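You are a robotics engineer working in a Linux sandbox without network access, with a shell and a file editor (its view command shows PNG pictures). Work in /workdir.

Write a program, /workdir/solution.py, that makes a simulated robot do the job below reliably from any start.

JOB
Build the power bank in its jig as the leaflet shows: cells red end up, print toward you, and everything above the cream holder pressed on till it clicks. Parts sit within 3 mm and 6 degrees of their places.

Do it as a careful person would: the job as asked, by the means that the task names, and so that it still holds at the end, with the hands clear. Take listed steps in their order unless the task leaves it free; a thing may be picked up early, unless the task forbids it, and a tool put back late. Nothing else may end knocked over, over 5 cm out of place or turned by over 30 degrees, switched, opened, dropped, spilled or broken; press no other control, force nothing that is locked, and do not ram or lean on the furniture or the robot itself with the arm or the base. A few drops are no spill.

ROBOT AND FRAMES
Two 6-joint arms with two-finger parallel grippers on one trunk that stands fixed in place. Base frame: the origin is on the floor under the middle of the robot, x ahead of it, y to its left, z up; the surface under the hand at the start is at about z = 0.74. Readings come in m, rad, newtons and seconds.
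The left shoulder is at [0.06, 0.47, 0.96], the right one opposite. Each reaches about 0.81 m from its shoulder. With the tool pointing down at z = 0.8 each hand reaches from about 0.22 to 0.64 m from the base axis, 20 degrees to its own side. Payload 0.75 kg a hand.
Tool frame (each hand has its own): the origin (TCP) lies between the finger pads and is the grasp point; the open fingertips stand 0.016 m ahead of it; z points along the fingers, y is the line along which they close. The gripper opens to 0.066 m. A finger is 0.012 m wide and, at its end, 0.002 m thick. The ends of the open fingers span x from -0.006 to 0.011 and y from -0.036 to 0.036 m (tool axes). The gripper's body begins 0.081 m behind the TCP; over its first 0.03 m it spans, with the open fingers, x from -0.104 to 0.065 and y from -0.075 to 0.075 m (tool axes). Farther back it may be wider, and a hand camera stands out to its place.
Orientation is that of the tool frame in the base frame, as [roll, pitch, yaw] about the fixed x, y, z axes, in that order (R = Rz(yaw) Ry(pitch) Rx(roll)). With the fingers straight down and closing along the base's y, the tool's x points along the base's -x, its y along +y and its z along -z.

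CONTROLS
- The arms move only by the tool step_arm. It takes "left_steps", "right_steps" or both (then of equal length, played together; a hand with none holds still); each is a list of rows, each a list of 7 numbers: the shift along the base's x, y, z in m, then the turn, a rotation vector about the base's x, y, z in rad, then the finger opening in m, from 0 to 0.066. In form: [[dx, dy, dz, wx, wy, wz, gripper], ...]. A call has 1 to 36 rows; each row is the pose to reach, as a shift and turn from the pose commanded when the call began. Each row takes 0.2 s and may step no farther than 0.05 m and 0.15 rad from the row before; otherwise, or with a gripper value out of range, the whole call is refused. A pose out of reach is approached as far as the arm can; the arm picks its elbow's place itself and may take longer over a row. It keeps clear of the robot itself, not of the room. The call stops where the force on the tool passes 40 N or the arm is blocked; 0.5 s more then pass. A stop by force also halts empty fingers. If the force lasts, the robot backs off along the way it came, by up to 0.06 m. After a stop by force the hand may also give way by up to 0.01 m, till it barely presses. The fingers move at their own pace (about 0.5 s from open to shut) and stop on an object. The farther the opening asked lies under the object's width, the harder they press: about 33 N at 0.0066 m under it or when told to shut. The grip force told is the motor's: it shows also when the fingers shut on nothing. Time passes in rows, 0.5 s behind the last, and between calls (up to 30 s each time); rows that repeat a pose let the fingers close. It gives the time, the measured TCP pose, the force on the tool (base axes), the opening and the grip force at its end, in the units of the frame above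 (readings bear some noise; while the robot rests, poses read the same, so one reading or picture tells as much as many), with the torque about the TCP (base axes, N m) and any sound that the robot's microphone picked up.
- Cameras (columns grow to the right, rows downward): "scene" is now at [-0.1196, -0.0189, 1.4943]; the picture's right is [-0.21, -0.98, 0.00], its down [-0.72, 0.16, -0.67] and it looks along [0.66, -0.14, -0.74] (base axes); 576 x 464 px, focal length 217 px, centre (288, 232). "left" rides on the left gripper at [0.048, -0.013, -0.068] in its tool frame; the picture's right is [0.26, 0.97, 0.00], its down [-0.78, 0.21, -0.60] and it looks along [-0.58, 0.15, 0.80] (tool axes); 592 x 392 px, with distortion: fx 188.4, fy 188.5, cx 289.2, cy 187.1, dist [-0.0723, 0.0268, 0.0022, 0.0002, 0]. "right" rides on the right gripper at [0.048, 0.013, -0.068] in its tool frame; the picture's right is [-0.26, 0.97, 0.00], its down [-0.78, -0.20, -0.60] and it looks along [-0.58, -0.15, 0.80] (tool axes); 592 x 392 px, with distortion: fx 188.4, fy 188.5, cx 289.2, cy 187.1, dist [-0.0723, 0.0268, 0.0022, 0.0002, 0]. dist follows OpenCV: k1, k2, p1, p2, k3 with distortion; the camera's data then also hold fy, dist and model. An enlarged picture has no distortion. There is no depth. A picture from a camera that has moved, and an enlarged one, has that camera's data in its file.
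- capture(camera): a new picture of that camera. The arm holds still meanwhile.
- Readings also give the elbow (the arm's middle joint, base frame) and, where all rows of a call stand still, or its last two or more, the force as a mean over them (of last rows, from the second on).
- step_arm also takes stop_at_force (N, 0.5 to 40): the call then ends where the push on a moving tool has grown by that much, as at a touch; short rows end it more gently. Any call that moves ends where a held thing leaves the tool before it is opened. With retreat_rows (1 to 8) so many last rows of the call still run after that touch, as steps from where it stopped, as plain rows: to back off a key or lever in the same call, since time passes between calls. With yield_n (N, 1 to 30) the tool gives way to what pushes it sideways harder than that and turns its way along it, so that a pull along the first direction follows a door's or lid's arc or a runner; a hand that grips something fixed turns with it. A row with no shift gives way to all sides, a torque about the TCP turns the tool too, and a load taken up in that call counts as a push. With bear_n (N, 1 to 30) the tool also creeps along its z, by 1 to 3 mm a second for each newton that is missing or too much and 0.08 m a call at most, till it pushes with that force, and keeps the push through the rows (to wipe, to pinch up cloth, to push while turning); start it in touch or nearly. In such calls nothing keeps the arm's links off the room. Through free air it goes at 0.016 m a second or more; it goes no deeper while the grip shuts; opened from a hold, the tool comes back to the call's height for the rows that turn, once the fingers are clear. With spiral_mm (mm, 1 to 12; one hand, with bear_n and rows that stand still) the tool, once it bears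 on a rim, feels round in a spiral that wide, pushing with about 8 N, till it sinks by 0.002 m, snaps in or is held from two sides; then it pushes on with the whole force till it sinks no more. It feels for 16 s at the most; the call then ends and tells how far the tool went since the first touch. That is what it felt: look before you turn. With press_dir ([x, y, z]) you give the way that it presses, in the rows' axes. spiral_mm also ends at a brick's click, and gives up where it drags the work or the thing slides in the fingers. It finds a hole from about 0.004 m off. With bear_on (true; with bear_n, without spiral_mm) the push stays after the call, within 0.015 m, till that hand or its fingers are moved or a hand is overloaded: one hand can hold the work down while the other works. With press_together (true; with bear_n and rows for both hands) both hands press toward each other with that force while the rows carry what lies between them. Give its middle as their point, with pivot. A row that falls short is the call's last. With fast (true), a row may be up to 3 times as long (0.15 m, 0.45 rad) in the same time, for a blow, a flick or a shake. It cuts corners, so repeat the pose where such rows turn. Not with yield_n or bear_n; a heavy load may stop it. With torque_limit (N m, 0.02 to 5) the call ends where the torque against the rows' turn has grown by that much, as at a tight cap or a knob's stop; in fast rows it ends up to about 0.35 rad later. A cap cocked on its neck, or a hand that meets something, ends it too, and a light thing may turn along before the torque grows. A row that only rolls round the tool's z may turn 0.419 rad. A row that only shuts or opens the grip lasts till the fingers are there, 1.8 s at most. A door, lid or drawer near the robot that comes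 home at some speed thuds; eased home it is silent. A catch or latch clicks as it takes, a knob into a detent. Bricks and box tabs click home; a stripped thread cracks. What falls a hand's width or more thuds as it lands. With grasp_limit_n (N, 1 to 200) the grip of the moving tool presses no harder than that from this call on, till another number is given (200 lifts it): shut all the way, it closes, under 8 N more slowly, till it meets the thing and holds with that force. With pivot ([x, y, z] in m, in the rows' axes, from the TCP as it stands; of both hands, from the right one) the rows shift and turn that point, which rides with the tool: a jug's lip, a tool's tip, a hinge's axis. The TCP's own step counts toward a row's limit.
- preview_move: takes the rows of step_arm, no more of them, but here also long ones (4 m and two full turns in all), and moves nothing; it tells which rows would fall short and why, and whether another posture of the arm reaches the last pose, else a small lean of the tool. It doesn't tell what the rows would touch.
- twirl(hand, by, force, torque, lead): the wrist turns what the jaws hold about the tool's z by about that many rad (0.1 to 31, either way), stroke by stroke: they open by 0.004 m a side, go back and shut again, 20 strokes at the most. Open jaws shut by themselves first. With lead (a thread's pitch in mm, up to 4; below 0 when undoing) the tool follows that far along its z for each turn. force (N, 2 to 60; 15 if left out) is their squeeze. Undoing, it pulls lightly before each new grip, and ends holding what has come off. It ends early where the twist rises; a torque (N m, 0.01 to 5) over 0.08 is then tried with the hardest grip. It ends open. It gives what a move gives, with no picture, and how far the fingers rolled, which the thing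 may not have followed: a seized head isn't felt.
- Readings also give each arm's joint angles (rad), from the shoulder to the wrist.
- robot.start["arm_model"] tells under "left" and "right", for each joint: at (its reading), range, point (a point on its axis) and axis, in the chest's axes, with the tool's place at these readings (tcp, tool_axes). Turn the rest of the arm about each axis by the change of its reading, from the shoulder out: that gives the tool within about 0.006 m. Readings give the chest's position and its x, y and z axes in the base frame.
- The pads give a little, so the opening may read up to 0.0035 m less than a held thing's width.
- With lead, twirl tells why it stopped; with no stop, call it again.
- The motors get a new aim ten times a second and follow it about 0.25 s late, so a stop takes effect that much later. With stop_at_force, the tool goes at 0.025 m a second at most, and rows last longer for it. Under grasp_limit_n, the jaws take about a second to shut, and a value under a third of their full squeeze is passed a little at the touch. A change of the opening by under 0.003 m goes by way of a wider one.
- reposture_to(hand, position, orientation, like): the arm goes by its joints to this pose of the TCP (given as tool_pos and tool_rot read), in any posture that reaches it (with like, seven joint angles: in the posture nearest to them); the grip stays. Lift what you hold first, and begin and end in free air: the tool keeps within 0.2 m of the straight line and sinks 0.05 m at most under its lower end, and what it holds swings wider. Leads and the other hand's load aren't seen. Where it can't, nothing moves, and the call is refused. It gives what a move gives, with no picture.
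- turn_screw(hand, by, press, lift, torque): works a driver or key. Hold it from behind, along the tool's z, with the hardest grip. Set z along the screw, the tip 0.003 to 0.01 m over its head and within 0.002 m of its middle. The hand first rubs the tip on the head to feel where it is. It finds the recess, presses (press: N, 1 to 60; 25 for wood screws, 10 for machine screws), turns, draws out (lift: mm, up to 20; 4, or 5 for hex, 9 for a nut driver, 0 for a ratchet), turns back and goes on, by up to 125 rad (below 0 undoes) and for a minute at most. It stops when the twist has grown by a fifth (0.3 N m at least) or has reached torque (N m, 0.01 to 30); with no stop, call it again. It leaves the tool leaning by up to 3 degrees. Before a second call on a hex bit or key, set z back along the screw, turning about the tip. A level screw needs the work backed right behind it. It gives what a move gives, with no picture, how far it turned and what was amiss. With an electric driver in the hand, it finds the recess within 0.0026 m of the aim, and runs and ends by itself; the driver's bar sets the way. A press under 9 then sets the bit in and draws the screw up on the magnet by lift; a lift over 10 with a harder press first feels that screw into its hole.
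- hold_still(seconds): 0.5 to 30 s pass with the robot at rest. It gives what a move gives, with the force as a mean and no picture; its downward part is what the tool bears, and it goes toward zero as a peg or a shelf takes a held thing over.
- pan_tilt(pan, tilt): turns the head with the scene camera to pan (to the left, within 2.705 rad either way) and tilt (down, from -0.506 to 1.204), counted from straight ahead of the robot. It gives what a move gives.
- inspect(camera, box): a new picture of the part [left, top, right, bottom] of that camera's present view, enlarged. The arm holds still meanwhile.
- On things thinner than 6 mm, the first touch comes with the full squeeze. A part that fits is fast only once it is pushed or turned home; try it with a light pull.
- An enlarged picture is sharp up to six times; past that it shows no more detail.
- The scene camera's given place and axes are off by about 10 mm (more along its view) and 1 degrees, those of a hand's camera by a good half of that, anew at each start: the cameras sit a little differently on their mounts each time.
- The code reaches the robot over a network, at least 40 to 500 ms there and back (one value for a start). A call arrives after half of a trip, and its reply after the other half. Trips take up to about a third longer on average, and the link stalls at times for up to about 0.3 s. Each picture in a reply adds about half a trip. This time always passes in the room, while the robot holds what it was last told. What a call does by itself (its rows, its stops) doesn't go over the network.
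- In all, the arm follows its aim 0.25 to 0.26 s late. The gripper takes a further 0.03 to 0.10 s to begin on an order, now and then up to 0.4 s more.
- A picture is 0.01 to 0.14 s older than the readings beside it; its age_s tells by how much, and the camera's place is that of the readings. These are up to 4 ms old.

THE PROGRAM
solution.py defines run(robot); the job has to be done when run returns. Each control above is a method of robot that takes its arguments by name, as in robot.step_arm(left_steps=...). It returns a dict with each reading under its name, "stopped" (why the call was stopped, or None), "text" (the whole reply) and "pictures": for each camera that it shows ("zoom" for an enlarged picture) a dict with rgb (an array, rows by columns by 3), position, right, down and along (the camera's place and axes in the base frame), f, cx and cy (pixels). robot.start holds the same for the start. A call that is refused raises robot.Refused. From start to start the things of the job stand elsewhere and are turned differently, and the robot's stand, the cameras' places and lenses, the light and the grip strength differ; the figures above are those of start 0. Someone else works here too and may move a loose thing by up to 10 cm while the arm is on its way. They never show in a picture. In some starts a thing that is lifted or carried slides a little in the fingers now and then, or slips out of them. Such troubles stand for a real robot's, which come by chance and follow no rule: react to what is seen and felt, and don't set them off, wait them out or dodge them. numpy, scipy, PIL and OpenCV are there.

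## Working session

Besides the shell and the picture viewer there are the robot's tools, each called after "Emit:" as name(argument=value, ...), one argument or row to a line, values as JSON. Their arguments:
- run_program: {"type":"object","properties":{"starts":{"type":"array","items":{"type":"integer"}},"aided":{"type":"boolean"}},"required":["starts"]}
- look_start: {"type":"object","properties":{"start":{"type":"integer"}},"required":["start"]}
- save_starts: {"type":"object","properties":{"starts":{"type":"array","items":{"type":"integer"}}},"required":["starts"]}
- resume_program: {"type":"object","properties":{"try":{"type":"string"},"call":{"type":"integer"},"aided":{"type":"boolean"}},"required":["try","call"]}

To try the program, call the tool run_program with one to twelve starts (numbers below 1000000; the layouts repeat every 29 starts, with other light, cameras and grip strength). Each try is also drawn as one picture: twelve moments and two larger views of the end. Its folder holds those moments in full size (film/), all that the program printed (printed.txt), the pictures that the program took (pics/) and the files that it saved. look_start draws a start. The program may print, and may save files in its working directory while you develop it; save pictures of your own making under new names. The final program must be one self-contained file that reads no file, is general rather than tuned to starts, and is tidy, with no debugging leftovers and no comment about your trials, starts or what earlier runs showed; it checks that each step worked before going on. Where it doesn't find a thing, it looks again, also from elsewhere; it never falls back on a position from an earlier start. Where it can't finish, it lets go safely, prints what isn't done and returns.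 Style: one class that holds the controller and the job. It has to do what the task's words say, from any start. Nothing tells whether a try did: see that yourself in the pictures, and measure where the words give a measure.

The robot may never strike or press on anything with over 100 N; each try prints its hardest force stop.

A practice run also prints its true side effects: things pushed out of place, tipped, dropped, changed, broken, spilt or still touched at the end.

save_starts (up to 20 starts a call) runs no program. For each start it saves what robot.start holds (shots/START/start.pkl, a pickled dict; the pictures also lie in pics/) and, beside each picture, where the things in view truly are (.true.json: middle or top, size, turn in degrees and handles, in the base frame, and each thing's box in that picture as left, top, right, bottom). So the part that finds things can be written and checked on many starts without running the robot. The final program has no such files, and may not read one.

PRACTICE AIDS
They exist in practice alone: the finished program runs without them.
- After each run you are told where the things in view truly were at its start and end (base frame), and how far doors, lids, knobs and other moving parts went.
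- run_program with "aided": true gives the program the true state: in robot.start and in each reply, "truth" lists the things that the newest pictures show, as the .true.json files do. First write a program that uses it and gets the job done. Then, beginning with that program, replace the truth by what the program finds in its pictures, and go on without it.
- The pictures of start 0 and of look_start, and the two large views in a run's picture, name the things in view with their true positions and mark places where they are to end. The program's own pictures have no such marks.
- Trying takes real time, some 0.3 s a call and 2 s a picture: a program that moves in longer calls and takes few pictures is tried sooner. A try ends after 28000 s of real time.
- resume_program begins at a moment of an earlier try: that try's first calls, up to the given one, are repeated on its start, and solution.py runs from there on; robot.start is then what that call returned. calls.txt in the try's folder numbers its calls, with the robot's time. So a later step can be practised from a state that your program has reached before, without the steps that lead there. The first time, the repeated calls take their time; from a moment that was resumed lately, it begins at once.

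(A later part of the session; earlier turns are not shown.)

```bash
cd /workdir/src; cat e_parts.py
```

```text
# ---------------------------------------------------------------- the station and the parts
# The station's frame has its origin on the mat under the middle of the jig, x to the robot's right,
# y away from it and z up. A part's frame lies the same way when it is seated, with z = 0 at its foot.

TABLE = -8 * MM
AREA = np.array([(-0.6, -0.45), (0.6, 0.18)])
CELL_SPOTS = [(x, y) for y in (22, -22) for x in (-39, -13, 13, 39)]
PORTS = (-37, -17, 3)

BASE = shape(
    box(116, 68, (3.6, 22), "black", 0.1), *[bore(x, y, 22, 19.05) for x, y in CELL_SPOTS],
    *[rod(x, 0, (22, 56), 7.6, "black", 0, (1,)) + rod(x, 0, (56, 68), 4.5, "black", 0, ()) for x in (-52.5, 52.5)])
STATION = shape(
    box(800, (-215, 105), (-8, -0.1), "mat", 1),
    *[box(x, 84, (0, 3.3), "silver", 0.1) for x in both_sides(63.6, 72)],
    *[box(x, y, (0, 3.3), "silver", 0.1) for x in both_sides(30, 63.6) for y in both_sides(38.9, 46)],
    *[box(around(-282, 196), around(y, 32), (0, 16), "grey", 0.3) for y in (-110, -175)],
    *[box(around(-190, 84), around(y, 20), (0, 14), "grey", 0.3) + bore(-216, y, 14, 5.7) + bore(-164, y, 14, 5.7) for y in (20, -40)],
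    box(around(-70, 80), around(-160, 26), (0, 10), "grey", 0.3), window(-70, -160, 10, 25.2, 5.7),
    box(around(45, 32), around(-160, 26), (0, 10), "grey", 0.3), window(45, -160, 10, 14, 5.2),
    *[box(around(x, 26), around(-170, 20), (0, 12), "grey", 0.3) + window(x, -170, 12, 13.3, 5.6) for x in (115, 160, 205)],
    *[box(around(x, 7), around(-15, 70), (0, 7), "black", 0.3) for x in (-361, -309)],
    box(116, 68, (3.6, 22), "black", 0.1), *[bore(x, y, 22, 19.05) for x, y in CELL_SPOTS])
MAT, FIXTURES = shape(STATION.solids[:1]), shape(STATION.solids[1:])
# The table, the leaflet and the walls; in the robot's frame, the platform that bears the arms and the room that the robot keeps round it.
ROOM = shape(*[box(*spans, None)[-1:] for spans in ((1800, (-700, 400), (-200, -8)), ((-262, 245), (121, 220), (-8, 330)),
                                                    ((-900, -700), (-700, 400), (-8, 900)), (1800, (290, 400), (-8, 900)))])
WALLS = shape(ROOM.solids[1:])
PLATFORM = shape(box((-300, 170), 1300, (775, 840), None)[-1:])
BODY = shape(box((-300, 188), 1300, (700, 850), None)[-1:], *[box((-30, 150), around(y, 180), (700, 1000), None)[-1:] for y in (-470, 470)])

SHAPES = dict(
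    cell=shape(rod(0, 0, (0, 65), 18.5, "teal", 2.5), patch(20, 20, (55.5, 61.5), "red"), disc(65.15, 13.9, "red"), disc(65.15, 6.6, "silver"), patch(14, 14, 1, None, True)),
    holder=shape(box(114, 66, (0, 7), "cream"), box(39.8, 13.9, (7, 16.8), "cream"), window(0, 0, 16.8, 25, 5.2),
                 *[bore(x, y, 7, 19.9) for x, y in CELL_SPOTS], *[bore(x, 0, 7, 5.7) for x in (-52.5, 52.5)],
                 *[bore(x, y, 7, 4.5) for x in (-26, 26) for y in (-22, 22)]),
    rail=shape(box(100, 12, (12.5, 21), "red", 0.8), *[rod(x, 0, (0.4, 12.5), 3.8, "silver", 1, (-1,)) for x in (-26, 26)],
               *[window(x, 0, 12.2, 9, 9, -1, "silver") + bore(x, 0, 21, 4) for x in (-39, -13, 13, 39)]),
    board=shape(box(96, 27, (7.1, 8.6), "green"), box(24, 4.5, (0, 7.1), "black"),
                *[box(around(x, 14.4), 7, (8.6, 23), "silver") + window(x, 0, 23, 12.7, 4.9) for x in PORTS],
                box(around(24, 18), 7.7, (8.6, 15.7), "black"), box(around(41.8, 6.5), 6.5, (8.6, 13.1), "silver"),
                rod(41.8, 0, (13.1, 24.7), 3.2, "black", 1, (1,))),
    display=shape(box(20, 18, (6.5, 15.5), "white", 0.7), box(12, 3.5, (0, 6.5), "gold", 0.4), window(0, 0, 15.5, 17.8, 15.85, 1, "black"),
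                  window(0, -6.4, 15.5, 15.8, 1.4, 1, "azure")),
    shell=shape(*[box(124, y, (0, 88), "slate") for y in both_sides(35, 38)], *[box(x, 76, (0, 88), "slate") for x in both_sides(59, 62)]),
    lid=shape(box(124, 76, (5, 8), "black", 0.2), box(117, 69, (0, 5), "black"), box(55, around(19.2, 11), (5, 21.5), "black", 3),
              *[window(x, 0, 8, 15.7, 8.5) for x in PORTS], window(23.9, 0, 8, 18.8, 16.5), bore(41.6, 0, 8, 11.8)),
    button=shape(rod(0, 0, (0, 14), 10, "orange", 0.9)),
    plug=shape(box(16, 9, (12, 20), "white", 0.8), box(12, 4.6, (0.5, 12), "white", 0.2)))


ROUND = pose(turn(np.outer(np.arange(0, 360, 15) * DEG, Z)))
HALF_TURN = ROUND[12]
# Points on a cell's red band and red top, and their normals.
RED_END = (np.vstack([carry(ROUND, np.array(point) * MM) for point in ((9.25, 0, 54), (9.25, 0, 58.5), (9.25, 0, 63), (5.1, 0, 65))]),
           np.vstack([carry(ROUND, normal) for normal in (X, X, X, Z)]))
STRIPE = np.array([(x, -6.4, 15.5) for x in np.linspace(-7, 7, 15)]) * MM
PRINT = np.array([(x, -38, z) for z in range(44, 62, 2) for x in np.linspace(-30, 30, 100)]) * MM
UPRIGHT, ON_FRONT, ON_BACK, ON_TOP = pose(turn(np.outer(np.array([0, 90, -90, 180]) * DEG, X)))
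ON_LEFT, ON_RIGHT = pose(turn(np.outer(np.array([-90, 90]) * DEG, Y)))
# The ways in which a loose part may lie, as turns in degrees from upright.
TILTS = {name: [a * X for a in about_x] + [a * Y for a in about_y] for name, about_x, about_y in (
    ("cell", (0, 90, 180), ()), ("holder", (0,), ()), ("rail", (0, 90, 180), ()), ("board", (0, 30, -30, 130, -130, 180), ()),
    ("display", (0, 50, -50, 90, -90, 180), (50, -50, 90, -90)), ("shell", (0,), ()), ("lid", (0,), ()), ("button", (0, 90), ()), ("plug", (0, 85, 180), (85,)))}
SPARES = np.array([2.2, 4, 7]) * MM
# How a part may lean toward the robot as it enters its seat.
LEANS = np.array([0, 4, 8, 12]) * DEG
# Where a grasp does not fit as it is, it may be taken higher, or turned about the vertical, or leaning: rise, twist, lean and cost.
EASINGS = [(rise * MM, twist * DEG, lean * DEG, 2 * rise + abs(twist + lean) / 6 + 6 * bool(twist or lean))
           for twist, lean in ((0, 0), (0, 10), (0, -10), (15, 0), (-15, 0), (30, 0), (-30, 0), (45, 0), (-45, 0)) for rise in (0, 1.5, 3)]
# The stroke that finds a way in: how far under the rim, how far short and how much of the slope.
STROKE = ((-2.5, 1, 1), (0, 1, 1), (2, 1, 1), (3.5, 0.8, 1), (5, 0.6, 1), (6, 0.3, 0.9), (7, 0, 0.6), (8, 0, 0.3))
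# How far a thing may have slid, or have gone astray: shift and turn.
SLID, ASTRAY = (2.5 * MM, 0.07), (7 * MM, 0.25)
AWKWARD = 24
TRIES, MOST_SNAGS = 10, 40
LEVERAGE, BOLDNESS = 0.25, (1, 1.15, 1.5)
RUN_IN, LIFT, HOVER, PROUD = 40 * MM, 40 * MM, 12 * MM, 2 * MM


def gap_cost(gaps):
    return np.where(gaps > -1.2 * MM, 10 * np.exp(-np.maximum(gaps / (1.2 * MM), -1)), np.inf)


def cheapest(costs, most=25):
    order = np.argsort(costs)[:most]
    return order[np.isfinite(costs[order])]


def pinch(at, axis, width, bite=2, cost=0.0, skews=(0,), angles=range(0, 360, 15), shallow=False):
    """Grasps, from all sides, that close along an axis on a point; the tips pass it by bite.

    In a shallow grasp it is the tips' lowest corner that comes to the point."""
    rows = []
    for angle in angles:
        z = turn(axis * angle * DEG) @ (X if axis is Z else -Z)
        for y in (axis, -axis):
            for skew in skews:
                rot = np.column_stack([np.cross(y, z), y, z]) @ turn(X * skew * DEG)
                tip = TIP_EDGES[int(rot[2, 0] < 0)] if shallow else PAD
                rows.append((pose(rot, np.array(at) * MM + rot @ (bite * MM * Z - tip)), width * MM, cost + 0.1 * abs(skew)))
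    return rows


def unlike(turns, tilts, step):
    """The tilts, each turned about the vertical in steps of degrees, but for those that look like an earlier one."""
    kept = []
    for m in (pose(turn(np.outer(np.arange(0, 360, step) * DEG, Z)))[:, None] @ tilts).reshape(-1, 4, 4):
        if not kept or apart(Record(turns=turns), m, np.array(kept)).min() > 4 * DEG:
            kept.append(m)
    return np.array(kept)


def part(name, seats, entries, release, turns, rests, presses, *pinches, slopes=(0, 0), short=1.8, clicks=True, force=12, firm=0.0, slant=0, twin=None):
    """What there is to know of a kind of part.

    It has to find its way in at the entries, in mm over the seat; it lands short of them by some mm, its foot sloping by
    so many degrees along x and y. It may be let go between the two heights of release, and is then pressed home at the
    presses, with the force at most and the share firm of it at least, by fingers that slant by so many degrees. It looks
    alike after its turns, has the outline of its twin and lies safely on its rests."""
    body = SHAPES[name]
    grasps, widths, costs = map(np.array, zip(*[row for rows in pinches for row in rows]))
    own = placed((body, EYE))
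    free, dense = hand_gaps(grasps, widths, own) > -1.2 * MM, surface(body, 3000).points
    for width in set(widths):
        free[widths == width] &= distances(carry(inverse(grasps[widths == width]), dense), placed((fingers_shape(width), EYE)), MM).min(1) > -0.7 * MM
    end_on = (np.linalg.norm(carry(grasps, MOUNT[:3, 3] * [1, 0, 1])[:, :2], axis=1) < 0.018) & (body.size[2] > 3 * body.size[0])
    grasps, widths, costs = grasps[free], widths[free], (costs + 2 * end_on)[free]
    room = [np.min([hand_gaps(grasps @ pose(at=-back * Z), np.minimum(widths + 2 * spare, WIDEST), own) for back in (0, 0.008, 0.02)], 0) for spare in SPARES]
    attitudes = unlike(turns, pose(turn(np.array(TILTS[name]) * DEG)), 7.5 if body.size.max() > 0.03 else 15)
    return Record(name=name, shape=body, colour=body.solids[0].colour, middle=body.middle, size=body.size, skin=surface(body, 500),
                  points=np.vstack([s.corners for s in body.solids] + [body.edges[::4, :3], surface(body, 150).points]),
                  turns=turns, twin=twin, attitudes=attitudes, rests=unlike(turns, np.array(rests), 15),
                  grasps=grasps, widths=widths, costs=costs, room=np.array(room), passes={},
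                  seats=pose(at=np.array(seats) * MM), entries=np.array(entries) * MM, release=np.array(release) * MM,
                  slopes=np.array(slopes) * DEG, short=short * MM, presses=np.array(presses) * MM, clicks=clicks, force=force, firm=firm,
                  slant=slant * DEG, deepest=min(release[1] + 1.5, entries[-1] - 0.6) * MM)


HALF, SLANTS = range(0, 181, 15), (-75, -60, -45, 45, 60, 75)
CELL = part("cell", [(x, y, 4) for x, y in CELL_SPOTS], [18], (0, 8), ROUND, [UPRIGHT], [(0, 0, 65)],
            *[pinch((0, 0, z), X, 18.5, bite, angles=HALF) for z, bite in ((57, 3), (36, 4), (14, 4))],
            slopes=(3, 4), clicks=False, firm=0.35, twin=shifted(ON_TOP, 65 * MM * Z))
HOLDER = part("holder", [(0, 0, 56)], [13], (9.5, 10), ROUND[::12], [UPRIGHT], [(16, 0, 16.8), (-16, 0, 16.8)],
              pinch((0, 0, 13.5), X, 39.8, 1), *[pinch((x, 0, 13.5), Y, 13.9, 1, cost=0.02 * x) for x in (0, 13)],
              short=0.4, clicks=False, firm=0.35)
RAIL = part("rail", [(0, y, 56.8) for y in (-22, 22)], [5.8], (0, 3), ROUND[::12], [ON_FRONT, ON_TOP], [(-26, 0, 21), (26, 0, 21)],
            pinch((44, 0, 18), Y, 12, cost=1, skews=(0, -5, 5)), *[pinch((x, 0, 17.5), Y, 12, cost=0.015 * x) for x in (0, 26)],
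            *[pinch((x, 0, 16.7), Z, 8.8, cost=0.015 * x) for x in (0, 13, 41)],
            short=1.2)
BOARD = part("board", [(0, 0, 65.7)], [7], (0, 3), ROUND[:1], [UPRIGHT], [(3, 0, 23)],
             pinch((-17, 0, 19), X, 54.4, 1), *[pinch((x, 0, 17.5), Y, 7, cost=0.015 * abs(x)) for x in PORTS],
             *[pinch((x, 0, 7.85), Y, 27, 4, cost=1) for x in (-30, 30)], *[pinch((x, y, 7.85), Z, 1.5, 1, cost=1.5) for x in (-30, 30) for y in (-9, 9)],
             slopes=(1.5, 5), twin=HALF_TURN)
DISPLAY = part("display", [(24, 0, 75.4)], [6], (0, 3), ROUND[:1], [ON_FRONT, ON_BACK, ON_TOP, ON_LEFT, ON_RIGHT], [(0, 0, 15.5)],
               pinch((0, 0, 12), X, 20, 0), pinch((0, 0, 10.5), X, 20, 0, 0.5, angles=SLANTS, shallow=True), pinch((0, 0, 12), Y, 18, 0),
               pinch((0, 0, 2.5), Y, 3.5, cost=1), *[pinch((0, y, 10.7), Z, 9.5, 0, cost=1) for y in (-6, 6)],
               *[pinch((0, 0, 12), unit((10, y, 0)), 26.3, 3, 7, angles=SLANTS) for y in (-9, 9)],
               slopes=(3, 5), twin=HALF_TURN)
SHELL = part("shell", [(0, 0, 3.6)], [60, 18.4], (0, 8), ROUND[:1], [UPRIGHT], [(0, -36.5, 88), (0, 36.5, 88)],
             *[pinch((x, y, 79), X, 3, cost=0.03 * abs(y)) for x in (-60.5, 60.5) for y in (-18, 0, 18)],
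             *[pinch((x, y, 79), Y, 3, cost=0.03 * abs(x)) for x in (-30, 0, 30) for y in (-36.5, 36.5)],
             twin=HALF_TURN)
LID = part("lid", [(0, 0, 86.6)], [5], (0, 3), ROUND[:1], [UPRIGHT], [(-4, -9, 8), (0, 19.2, 21.5)],
           pinch((0, 19.2, 16), X, 55, 1), *[pinch((x, 19.2, 16), Y, 11, cost=0.02 * abs(x)) for x in (-18, 0, 18)],
           *[pinch((x, -15, 4), Z, 8, 1, cost=2) for x in (-52, 52)], slopes=(1.5, 2), force=18, firm=1)
BUTTON = part("button", [(41.8, 0, 85.3)], [9.2], (0, 5), ROUND, [UPRIGHT, ON_TOP, ON_FRONT], [(0, 0, 14)],
              pinch((0, 0, 10), X, 10, angles=HALF), pinch((0, 0, 5), X, 10, angles=HALF), pinch((0, 0, 7), Z, 14, 1, cost=1, angles=(0,)),
              slopes=(3, 4), slant=55, twin=shifted(ON_TOP, 14 * MM * Z))
PLUG = part("plug", [(PORTS[i], 0, 83.6) for i in (2, 0, 1)], [5], (0, 2), ROUND[::12], [ON_FRONT, ON_TOP], [(0, 0, 20)],
            pinch((0, 0, 16.5), X, 16, 1), pinch((0, 0, 16.5), X, 16, 0.5, 2, angles=SLANTS, shallow=True), pinch((0, 0, 16), Y, 9, 1, 4),
            pinch((0, 0, 4), Y, 4.7, 1, cost=1), pinch((0, 0, 10), Z, 19.7, 1, cost=1))
PARTS = (CELL, HOLDER, RAIL, BOARD, DISPLAY, SHELL, LID, BUTTON, PLUG)


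def bearable(part, point):
    """How hard a seated part may be pressed at a point; what rides on the board must not lever it off its header."""
    return min(part.force, LEVERAGE / max(abs(point[0]), MM)) if part in (DISPLAY, BUTTON, PLUG) else part.force
```

```bash
cd /workdir/src; head -215 f_job.py
```

```text
# ---------------------------------------------------------------- the controller

LEARNING = np.array([0.5, 0.6, 0.35, 0.15, 0.15, 0.15])
PARKED = np.array([-0.15, -0.45, 1.75, 0, 1.6, 0])


class Snag(Exception):
    """A step did not work out."""


class PowerBankBuilder:
    def __init__(self, robot):
        self.robot = robot
        self.random = np.random.default_rng(0)
        self.arms = [self.new_arm("right", 1), self.new_arm("left", -1)]
        self.lenses = robot.start["pictures"]
        self.room = pose(turn(Z * np.pi / 2), (-0.065, -0.6225, -0.748))
        self.head = EYE
        self.things = []
        self.last_seen = {}
        self.mat_colours = {}
        self.most_found = np.inf
        self.due = self.fast = self.popped = 0
        self.mishaps = 0
        self.fumbles = []
        self.built = []
        self.note(robot.start)

    # ------------------------------------------------------------ talking to the robot

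    @staticmethod
    def new_arm(name, side):
        mirror = np.diag([1, side, 1, 1]) @ MOUNT @ np.diag([side, 1, 1, 1])
        return Record(name=name, signs=np.array([side, 1, 1, side, 1, side]), shoulder=np.array([0.06, -0.47 * side, 0.96]),
                      mount=mirror, eye=mirror, base=EYE, bias=np.zeros(6), sightings=[], trim=np.zeros((2, 6)), ways=np.zeros(6),
                      width=WIDEST, held=None, declined=np.zeros((0, 6)))

    @property
    def owed(self):
        """How many of the clicks that are due have not been heard, or have been undone."""
        return max(self.due - self.fast, 0)

    def note(self, reply):
        """Takes in a reply's readings; counts the parts that are fast, and how often one came loose while a click was owed."""
        heard = reply.get("heard") or ""
        self.fast += heard.count("snap") - heard.count("pop")
        self.popped = self.popped + heard.count("pop") if self.owed else 0
        for arm in self.arms:
            if arm.name + "_tool_pos" in reply:
                rot = Rotation.from_euler("xyz", reply[arm.name + "_tool_rot"]).as_matrix()
                arm.counted = np.array(reply[arm.name + "_joint angles"])[READ] * arm.signs
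                arm.joints = joints_for(pose(rot, reply[arm.name + "_tool_pos"] - arm.shoulder), arm.counted, 0.08 * MM, 0.002)
                arm.opening = reply[arm.name + "_gripper_width"]
                if arm.held:
                    arm.held.pose = self.tool(arm) @ inverse(arm.grasp)
        return reply

    def call(self, control, mover=None, aim=None, **arguments):
        """Runs one of the robot's controls, keeping track of the moving arm's aim and of what the hands hold."""
        reply = self.note(getattr(self.robot, control)(**arguments))
        stop = reply.get("stopped") or ""
        halted, short = "commanded pose is now" in stop, any("out of reach" in key for key in reply)
        if mover:
            mover.aim = mover.joints if halted else mover.joints + self.lead(mover, mover.joints, mover.ways) if short else aim
        if short:
            mover.declined = np.vstack([mover.declined, aim])
        for arm in self.arms:
            if arm.held and (arm.opening < 0.6 * arm.grip_width - MM or arm.name + " hand): the held thing left" in stop):
                thing, arm.held = arm.held, None
                if not self.on_stack(thing):
                    self.forget(thing)
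                raise Snag("the %s slipped out of the fingers" % thing.part.name)
        if short or halted and "the held thing left" not in stop:
            raise Snag("the %s arm %s" % (mover.name, "was stopped" if halted else "fell short"))
        return reply

    def other(self, arm):
        return self.arms[arm is self.arms[0]]

    def tool(self, arm, joints=None):
        """The tool's true pose in the station's frame."""
        return arm.base @ chain((arm.joints if joints is None else joints) + arm.bias)[0]

    def postures(self, arm, tools):
        return joint_solutions(inverse(arm.base) @ tools) - arm.bias

    @staticmethod
    def freedom(arm, joints):
        """The leeway of postures; there is none near one that the arm fell short of."""
        return np.where((np.abs(joints[..., None, :] - arm.declined).max(-1) < 0.25).any(-1), 0, leeway(joints))

    def posture_near(self, arm, tools, joints):
        """Of the two postures for each tool pose, the one nearer to these joints."""
        both = self.postures(arm, tools)
        first = np.abs(both[..., 0, :] - joints).sum(-1) < np.abs(both[..., 1, :] - joints).sum(-1)
        return np.where(first[..., None], both[..., 0, :], both[..., 1, :])

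    # ------------------------------------------------------------ moving

    def lead(self, arm, joints, ways):
        """How far the joints' aims must lead them so that they move these ways (-1 to 1)."""
        torques = weight_torques(joints)
        trim = np.where(ways > 0, arm.trim[1], arm.trim[0])
        return ways * (DRAG + LOADED_DRAG * np.abs(torques)) - SAG * torques + np.abs(ways) * trim

    def play(self, arm, aims, width=None):
        """Plays joint aims as rows of step_arm; the fingers take up a new opening in the last row."""
        stops = np.vstack([arm.aim, aims])
        tools = chain(stops)[0]
        strides = np.linalg.norm(offset(tools[:-1], tools[1:]).reshape(-1, 2, 3), axis=2) / [0.04, 0.12]
        aims = np.vstack([np.linspace(a, b, int(stride.max()) + 2)[1:] for a, b, stride in zip(stops, stops[1:], strides)])
        while len(aims) > 36:
            self.play(arm, aims[:30])
            aims = aims[30:]
        rows = np.c_[offset(chain(arm.aim)[0], chain(aims)[0]), np.full(len(aims), arm.width)]
        arm.width = rows[-1, 6] = arm.width if width is None else float(np.clip(width, 0, WIDEST))
        return self.call("step_arm", arm, aims[-1], **{arm.name + "_steps": rows.tolist()})

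    def grip(self, arm, width):
        self.play(arm, [arm.aim], width)

    def relax(self, arm):
        """Takes the strain off the joints, so that the arm neither creeps nor bears on anything."""
        arm.ways = np.zeros(6)
        self.play(arm, [arm.joints + self.lead(arm, arm.joints, arm.ways)])

    def swing(self, arm, joints, splits=2):
        """Goes to a posture through free air, in shorter swings if the robot refuses a long one."""
        ways = np.sign(joints - arm.joints)
        aim = np.clip(joints + self.lead(arm, joints, 0.7 * ways), LOWEST + 0.005, HIGHEST - 0.005)
        tool = chain(aim)[0]
        try:
            self.call("reposture_to", arm, aim, hand=arm.name, position=(tool[:3, 3] + arm.shoulder).tolist(),
                      orientation=Rotation.from_matrix(tool[:3, :3]).as_euler("xyz").tolist(), like=np.insert(aim * arm.signs, 2, 0).tolist())
            arm.ways = ways
            arm.trim *= 0.5
        except self.robot.Refused:
            if splits:
                for stop in ((arm.joints + joints) / 2, joints):
                    self.swing(arm, stop, splits - 1)
            else:
                rows = int(np.abs(joints - arm.joints).sum() / 0.06) + 2
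                self.follow(arm, np.linspace(arm.joints, joints, min(rows, 35))[1:], learn=False)

    def follow(self, arm, path, width=None, learn=True):
        """Leads the joints along a path, taking up each joint's slack where it turns back."""
        start = last = arm.joints
        lag, aims, driven = arm.aim - arm.joints, [], np.zeros(6, bool)
        for joints in path:
            moving = np.abs(joints - last) > 0.0005
            arm.ways = np.where(moving, np.sign(joints - last), arm.ways)
            driven |= moving
            lag = np.where(driven, self.lead(arm, joints, arm.ways), lag)
            if not aims:
                aims.append(start + lag)
            aims.append(joints + lag)
            last = np.where(moving, joints, last)
        reply = self.play(arm, aims, width)
        if learn:
            missing = LEARNING * np.clip(arm.aim - arm.joints - self.lead(arm, arm.joints, arm.ways), -0.008, 0.008)
            telling = np.maximum(np.abs(arm.joints - start), np.abs(last - start)) > 0.003
            arm.trim[(arm.ways > 0).astype(int), np.arange(6)] += np.where(driven & telling, missing, 0)
        return reply

    def straight(self, arm, start, goal, pace):
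        """The joint path from a posture straight to a tool pose, in steps of pace metres at most."""
        begin = self.tool(arm, start)
        step = offset(begin, goal)
        rows = int(np.clip(np.ceil(max(np.linalg.norm(step[:3]), 0.2 * np.linalg.norm(step[3:])) / pace), 1, 34))
        return self.posture_near(arm, nudged(begin, np.outer(np.arange(1, rows + 1) / rows, step)), start)

    def glide(self, arm, goal, pace=8 * MM, width=None, learn=True):
        path = self.straight(arm, arm.joints, goal, pace)
        if leeway(path).min() < 0:
            raise Snag("the way leads out of reach")
        return self.follow(arm, path, width, learn)

    def dip(self, arm, depth):
        """Lowers or raises the tool by the shoulder alone, so that it does not stray."""
        turns = np.linspace(0, -depth / jacobian(arm.joints)[2, 1], count(abs(depth), 2.5 * MM) + 1)[1:]
        self.follow(arm, arm.joints + np.outer(turns, np.eye(6)[1]), learn=False)

    def withdraw(self, arm, goal, pace=8 * MM, learn=True):
        """Glides up to a pose; where that would stretch the arm too far, the shoulder alone lifts the tool as high."""
        if leeway(self.straight(arm, arm.joints, goal, pace)).min() > 0.05:
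            self.glide(arm, goal, pace, learn=learn)
        else:
            self.dip(arm, min(self.tool(arm)[2, 3] - goal[2, 3], -5 * MM))

    def alight(self, arm, tool, point, hover, tolerance, lever=0.0):
        """Lands a point of the tool where a pose has it; from the height of hover on it sinks by the shoulder alone."""
        way_down = arm.base[:3, :3] @ jacobian(arm.joints, point)[:3, 1]
        ready = shifted(tool, way_down / way_down[2] * hover)
        self.glide(arm, ready, 4 * MM)
        miss = self.settle(arm, ready, [tolerance, tolerance, 2.5 * MM], point, 8, lever)
        before = carry(self.tool(arm), point) - carry(tool, point)  #D
        for _ in range(3):
            height = (carry(self.tool(arm), point) - carry(tool, point))[2]
            if height > 1.2 * MM:
                self.dip(arm, height + 1.5 * MM)
        print("   alight", self.robot.n, round(miss, 1), (before * 1e3).round(1), ((carry(self.tool(arm), point) - carry(tool, point)) * 1e3).round(1))  #D

    def bear_down(self, arm, point, most, enough):
        """Bears down with a point of the tool, ever harder up to a force, till that is enough or something comes loose."""
        touching, give, popped = arm.aim, -jacobian(arm.joints, point)[2] / STIFFNESS, self.popped
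        start = carry(self.tool(arm), point)  #D
        for shares in np.arange(1, 13).reshape(6, 2) / 12:
            if self.popped <= popped and not enough(shares[-1]):
                reply = self.play(arm, touching + np.outer(most * shares, give))
                print("    F %.1f" % (most * shares[-1]), ((carry(self.tool(arm), point) - start) * 1e3).round(1), reply[arm.name + "_force"])  #D
        self.relax(arm)

    def settle(self, arm, goal, tolerance, point=PAD, tries=4, lever=0.0):
        """Corrects the arm until a point of the tool is where the goal has it, within a tolerance along x, y and z.
```

```bash
cd /workdir/src; tail -n +216 f_job.py
```

```text
        With a lever, all that lies so far from the point has to be about as near."""
        scale = np.r_[np.broadcast_to(tolerance, 3), [1.2 * MM / max(lever, 0.048)] * 3]
        for attempt in range(tries + 1):
            tool = self.tool(arm)
            miss = np.r_[carry(goal, point) - carry(tool, point), offset(tool, goal)[3:]] / scale
            if np.linalg.norm(miss) < 1 or attempt == tries:
                return np.linalg.norm(miss)
            rows = np.kron(np.eye(2), arm.base[:3, :3]) @ jacobian(arm.joints + arm.bias, point) / scale[:, None]
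            self.follow(arm, [arm.joints + np.linalg.solve(rows.T @ rows + np.eye(6) / 0.025 ** 2, rows.T @ miss)])

    def arm_solids(self, arm):
        """The hand, the forearm and what the hand holds, as (shape, pose) pairs."""
        _, axes, points = chain(arm.joints + arm.bias)
        forearm = arm.base @ pose(np.column_stack([np.cross(axes[2], axes[3]), axes[2], axes[3]]), points[2])
        return self.hand_solids(arm) + [(FOREARM_SHAPE, forearm)] + ([(arm.held.part.shape, arm.held.pose)] if arm.held else [])

    def put(self, thing, m):
        """Takes a thing to be at this pose, also within the hand that holds it."""
        thing.pose = m
        for arm in self.arms:
            if arm.held is thing:
                arm.grasp = inverse(m) @ self.tool(arm)

    def lying(self, but=None):
        """The things that no hand holds, as (shape, pose) pairs."""
        return [(thing.part.shape, thing.pose) for thing in self.things if thing is not but and all(thing is not arm.held for arm in self.arms)]

    def obstacles(self, but=None, arm=None):
        """All that is in a hand's way; with an arm, the other arm too."""
        return placed((ROOM, EYE), (BODY, self.room), (STATION, EYE), (BASE, EYE), *self.lying(but), *(self.arm_solids(self.other(arm)) if arm else []))

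    def arm_gaps(self, arm, joints, solids):
        """How far the arm and its load stay from the solids in these postures."""
        tools, _, points = chain(joints + arm.bias)
        tools, points = arm.base @ tools, carry(arm.base, points)
        forearm = points[:, 2:3] + np.linspace(0, 1, 8)[:, None] * (points[:, 3:4] - points[:, 2:3])
        gaps = np.minimum(hand_gaps(tools, arm.opening, solids), distances(forearm, solids, 0.07).min(1) - 0.045)
        if arm.held:
            gaps = np.minimum(gaps, distances(carry(tools @ inverse(arm.grasp), arm.held.part.points), solids).min(1))
        return gaps

    def way_to(self, arm, goal, solids):
        """Postures by way of which the arm gets to the goal without touching anything."""
        start = arm.joints
        ends = self.arm_gaps(arm, np.array([start, goal]), solids)
        tips = self.tool(arm, np.array([start, goal]))[:, :3, 3]

        def free(a, b, margin):
            path = np.linspace(a, b, int(np.abs(b - a).max() / 0.04) + 3)
            away = np.linalg.norm(self.tool(arm, path)[:, None, :3, 3] - tips, axis=2)
            return (self.arm_gaps(arm, path, solids) > np.minimum((ends - MM + 0.12 * away).min(1), margin)).all()

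        def raised(joints, by):
            return np.clip(joints + by * np.array([0, -1, 0.25, 0, 0, 0]), LOWEST + 0.05, HIGHEST - 0.05)

        for margin in (16 * MM, 8 * MM) * int(ends[1] > -4 * MM):
            routes = [[], [raised((start + goal) / 2, 0.2)], [raised((start + goal) / 2, 0.45)]]
            routes += [[raised(start, by), raised(goal, by)] for by in (0.12, 0.25, 0.5, 0.8)]
            routes += [[raised(end, self.random.uniform(0.05, 0.7)) + self.random.normal(0, 0.12, 6) * [1, 0, 1, 1, 1, 0] for end in (start, goal)] for _ in range(25)]
            for route in routes:
                stops = np.clip([start] + route + [goal], LOWEST, HIGHEST)
                if all(free(a, b, margin) for a, b in zip(stops, stops[1:])):
                    return stops
        raise Snag("there is no free way for the %s arm" % arm.name)

    def travel(self, arm, goal):
        """Takes the arm to a posture, in swings that stay near straight lines."""
        stops = self.way_to(arm, goal, self.obstacles(arm=arm))
        for a, b in zip(stops, stops[1:]):
            for pieces in range(1, 6):
                tips = self.tool(arm, np.linspace(a, b, 8 * pieces + 1))[:, :3, 3]
                bows = np.array([tips[8 * i:8 * i + 9] - np.linspace(tips[8 * i], tips[8 * i + 8], 9) for i in range(pieces)])
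                if np.linalg.norm(bows, axis=2).max() < 0.13 and bows[..., 2].min() > -0.03:
                    break
            for joints in np.linspace(a, b, pieces + 1)[1:]:
                self.swing(arm, joints)

    def park(self, arm):
        if np.abs(arm.joints - PARKED).max() > 0.1:
            self.travel(arm, PARKED)

    # ------------------------------------------------------------ looking

    def hand_solids(self, arm):
        return [(body, self.tool(arm)) for body in (fingers_shape(arm.opening), PALM_SHAPE)]

    def look(self, arm, points=None):
        """A picture from a hand's camera (the scene camera, without an arm), enlarged to frame the points."""
        name = arm.name if arm else "scene"
        lens = self.lenses[name]
        size = np.array(lens["rgb"].shape[1::-1])
        low, high = np.zeros(2), size
        if points is not None:
            local = carry(inverse(self.tool(arm) @ arm.eye if arm else self.head), points.reshape(-1, 3))
            flat = np.clip(local[:, :2] / np.maximum(local[:, 2:], 0.01), -1.6, 1.6)
            k1, k2 = lens.get("dist", (0, 0))[:2]
            square = np.square(flat).sum(1, keepdims=True)
            pixels = np.clip(lens["f"] * flat * (1 + k1 * square + k2 * square ** 2) + [lens["cx"], lens["cy"]], 0, size)
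            span = size * np.clip((np.ptp(pixels, axis=0) / size).max(), 1 / 6, 1)
            low = np.clip((pixels.min(0) + pixels.max(0) - span) / 2, 0, size - span)
            high = low + span
        pic = picture(self.call("inspect", camera=name, box=np.r_[low, high].round().astype(int).tolist())["pictures"]["zoom"])
        if arm:
            arm.joints = joints_for(shifted(pic.pose @ inverse(arm.mount), -arm.shoulder), arm.counted, 0.08 * MM, 0.001)
        pic.pose = self.tool(arm) @ arm.eye if arm else self.head
        pic.hands = [body for each in self.arms for body in self.arm_solids(each)[:1 if each is arm else 3]]
        pic.name, pic.blockers = name, placed(*pic.hands).planes
        return pic

    def look_at(self, arm, thing, also=np.zeros((0, 3))):
        """A picture of a thing and of some more points, with all that may hide the thing."""
        middle = carry(thing.pose, thing.part.middle)
        pic = self.look(arm, np.vstack([middle + (carry(thing.pose, thing.part.points) - middle) * 1.15, middle + 0.02 * np.r_[np.eye(3), -np.eye(3)], also]))
        pic.blockers = placed(*pic.hands, *self.lying(thing), (BASE, EYE), (FIXTURES, EYE), (PLATFORM, self.room)).planes
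        return pic

    def vantages(self, arm, target, distance, zeniths=(0, 50 * DEG), n=1500):
        """Postures from which the hand's camera sees a point above the fingertips."""
        zenith, azimuth, roll = self.random.uniform([zeniths[0], -np.pi, -np.pi], [zeniths[1], np.pi, np.pi], (n, 3)).T
        rot = turn(np.outer(azimuth, Z)) @ turn(np.outer(np.pi + zenith, Y)) @ turn(np.outer(roll, Z))
        cameras = pose(rot @ turn(-0.38 * X), target - distance * rot[:, :, 2])
        joints = self.postures(arm, cameras @ inverse(arm.eye)).reshape(-1, 6)
        return joints[self.freedom(arm, joints) > 0.4]

    # ------------------------------------------------------------ calibration

    def find_station(self):
        """Finds the station with the scene camera, and so where the robot stands."""
        told = picture(self.lenses["scene"]).pose
        for cover in (spread([0.05, 0.03, 0.01], [0.02, 0.02, 0.03]), spread(0.005, 0.01)):
            self.head = self.room @ told
            self.stand()
            pic = self.look(None, STATION.corners[0] * 1.1)
            found = locate(STATION, EYE, pic, cover, 20000)
            self.head = inverse(found.pose) @ self.head
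            step = offset(found.pose, EYE)
            self.room = pose(turn(step[5] * Z), step[:3] * [1, 1, 0]) @ self.room
        self.stand()
        pic.pose = self.head
        self.balance(pic)
        return found

    def stand(self):
        for arm in self.arms:
            arm.base = self.room @ pose(at=arm.shoulder)

    def find_fingers(self, arm):
        """Finds how the hand's camera sits, from the fingers in its pictures."""
        found = Record(pose=EYE, cover=about(spread(6 * MM, 0.008), EYE, arm.mount[:3, 3]))
        for width in (0.03, WIDEST):
            self.grip(arm, width)
            pic = self.look(arm, carry(self.tool(arm), np.array([(0, y, z) for y in (-0.04, 0.04) for z in (-0.025, 0.03)])))
            pic.pose, pic.blockers = arm.mount, pic.blockers[:0]
            found = locate(fingers_shape(arm.opening), found.pose, pic, found.cover + spread(0.2 * MM, 0.001), 4000)
        arm.eye = inverse(found.pose) @ arm.mount
        arm.fingers = inverse(arm.eye), np.linalg.inv(np.linalg.cholesky(found.cover + spread(0.2 * MM, 0.002)))
        return found

    def sight_station(self, arm):
        """Takes the station in the hand camera's view as one more measurement of the arm."""
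        pic = self.look(arm)
        doubt = 0.15 if len(arm.sightings) > 3 else 1
        found = locate(STATION, EYE, pic, about(spread(0.015 * doubt, 0.04 * doubt), EYE, pic.pose[:3, 3]), 5000)
        if found.match > 0.45 and found.seen > 80:
            self.balance(pic)
            cover = found.cover + about(spread(0.3 * MM, 0.0015), EYE, pic.pose[:3, 3])
            arm.sightings.append((arm.joints, inverse(pic.pose) @ found.pose, np.linalg.inv(np.linalg.cholesky(cover))))
            self.adjust(arm)
        return found

    def adjust(self, arm):
        """Fits the joints' zeros, the camera's mount and the shoulder's place to all sightings."""
        joints, stations, weights = map(np.array, zip(*arm.sightings))
        eye, base = inverse(arm.fingers[0]), self.room @ pose(at=arm.shoulder)
        usual = np.array([0.01] * 3 + [0.04] * 3 + [0.015, 0.015, 0.004, 0.004, 0.004, 0.02])

        def misfit(p):
            arm.bias, arm.base, arm.eye = p[:6], nudged(base, p[6:12]), nudged(EYE, p[12:]) @ eye
            misses = weights @ offset(EYE, self.tool(arm, joints) @ arm.eye @ stations)[..., None]
            return np.r_[misses.ravel(), p[:12] / usual, arm.fingers[1] @ p[12:]]

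        return misfit(least_squares(misfit, np.zeros(18), loss="soft_l1", f_scale=2, x_scale=0.01, diff_step=None, max_nfev=30).x)

    def calibrate(self, arm):
        side = arm.signs[0]
        for x, y in ((150, -150), (0, 0), (50, -100), (-50, -150), (0, 0), (150, -100), (-70, -100), (0, -50)):
            target = np.array([x if side > 0 else -x - 180, y, 0]) * MM
            joints = self.vantages(arm, target, 0.3)
            tools = self.tool(arm, joints)
            joints = joints[(carry(tools, SKIN[::4, :3])[..., 2].min(1) > 0.14) & (hand_gaps(tools, WIDEST, placed((ROOM, EYE))) > 0.015)]
            novelty = np.min([np.linalg.norm(np.sin((joints - before[0]) / 2), axis=1) for before in arm.sightings or [(PARKED,)]], axis=0)
            self.swing(arm, joints[np.argmax(novelty - 0.08 * np.abs(joints - arm.joints).sum(1))])
            self.sight_station(arm)
        self.swing(arm, PARKED)

    def prepare(self):
        self.stand()
        for arm in self.arms:
            self.swing(arm, PARKED)
        print(round(self.find_station().match, 2), self.room[:3, 3])  #D
        for arm in self.arms:
            found = self.find_fingers(arm)
            self.calibrate(arm)
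            arm.home = arm.base
            print(arm.name, round(found.match, 2), len(arm.sightings), round(self.adjust(arm).std(), 2))  #D
        self.midline = np.mean([arm.home[0, 3] for arm in self.arms])
        self.nearer = self.arms[int(self.midline > 0)]
```

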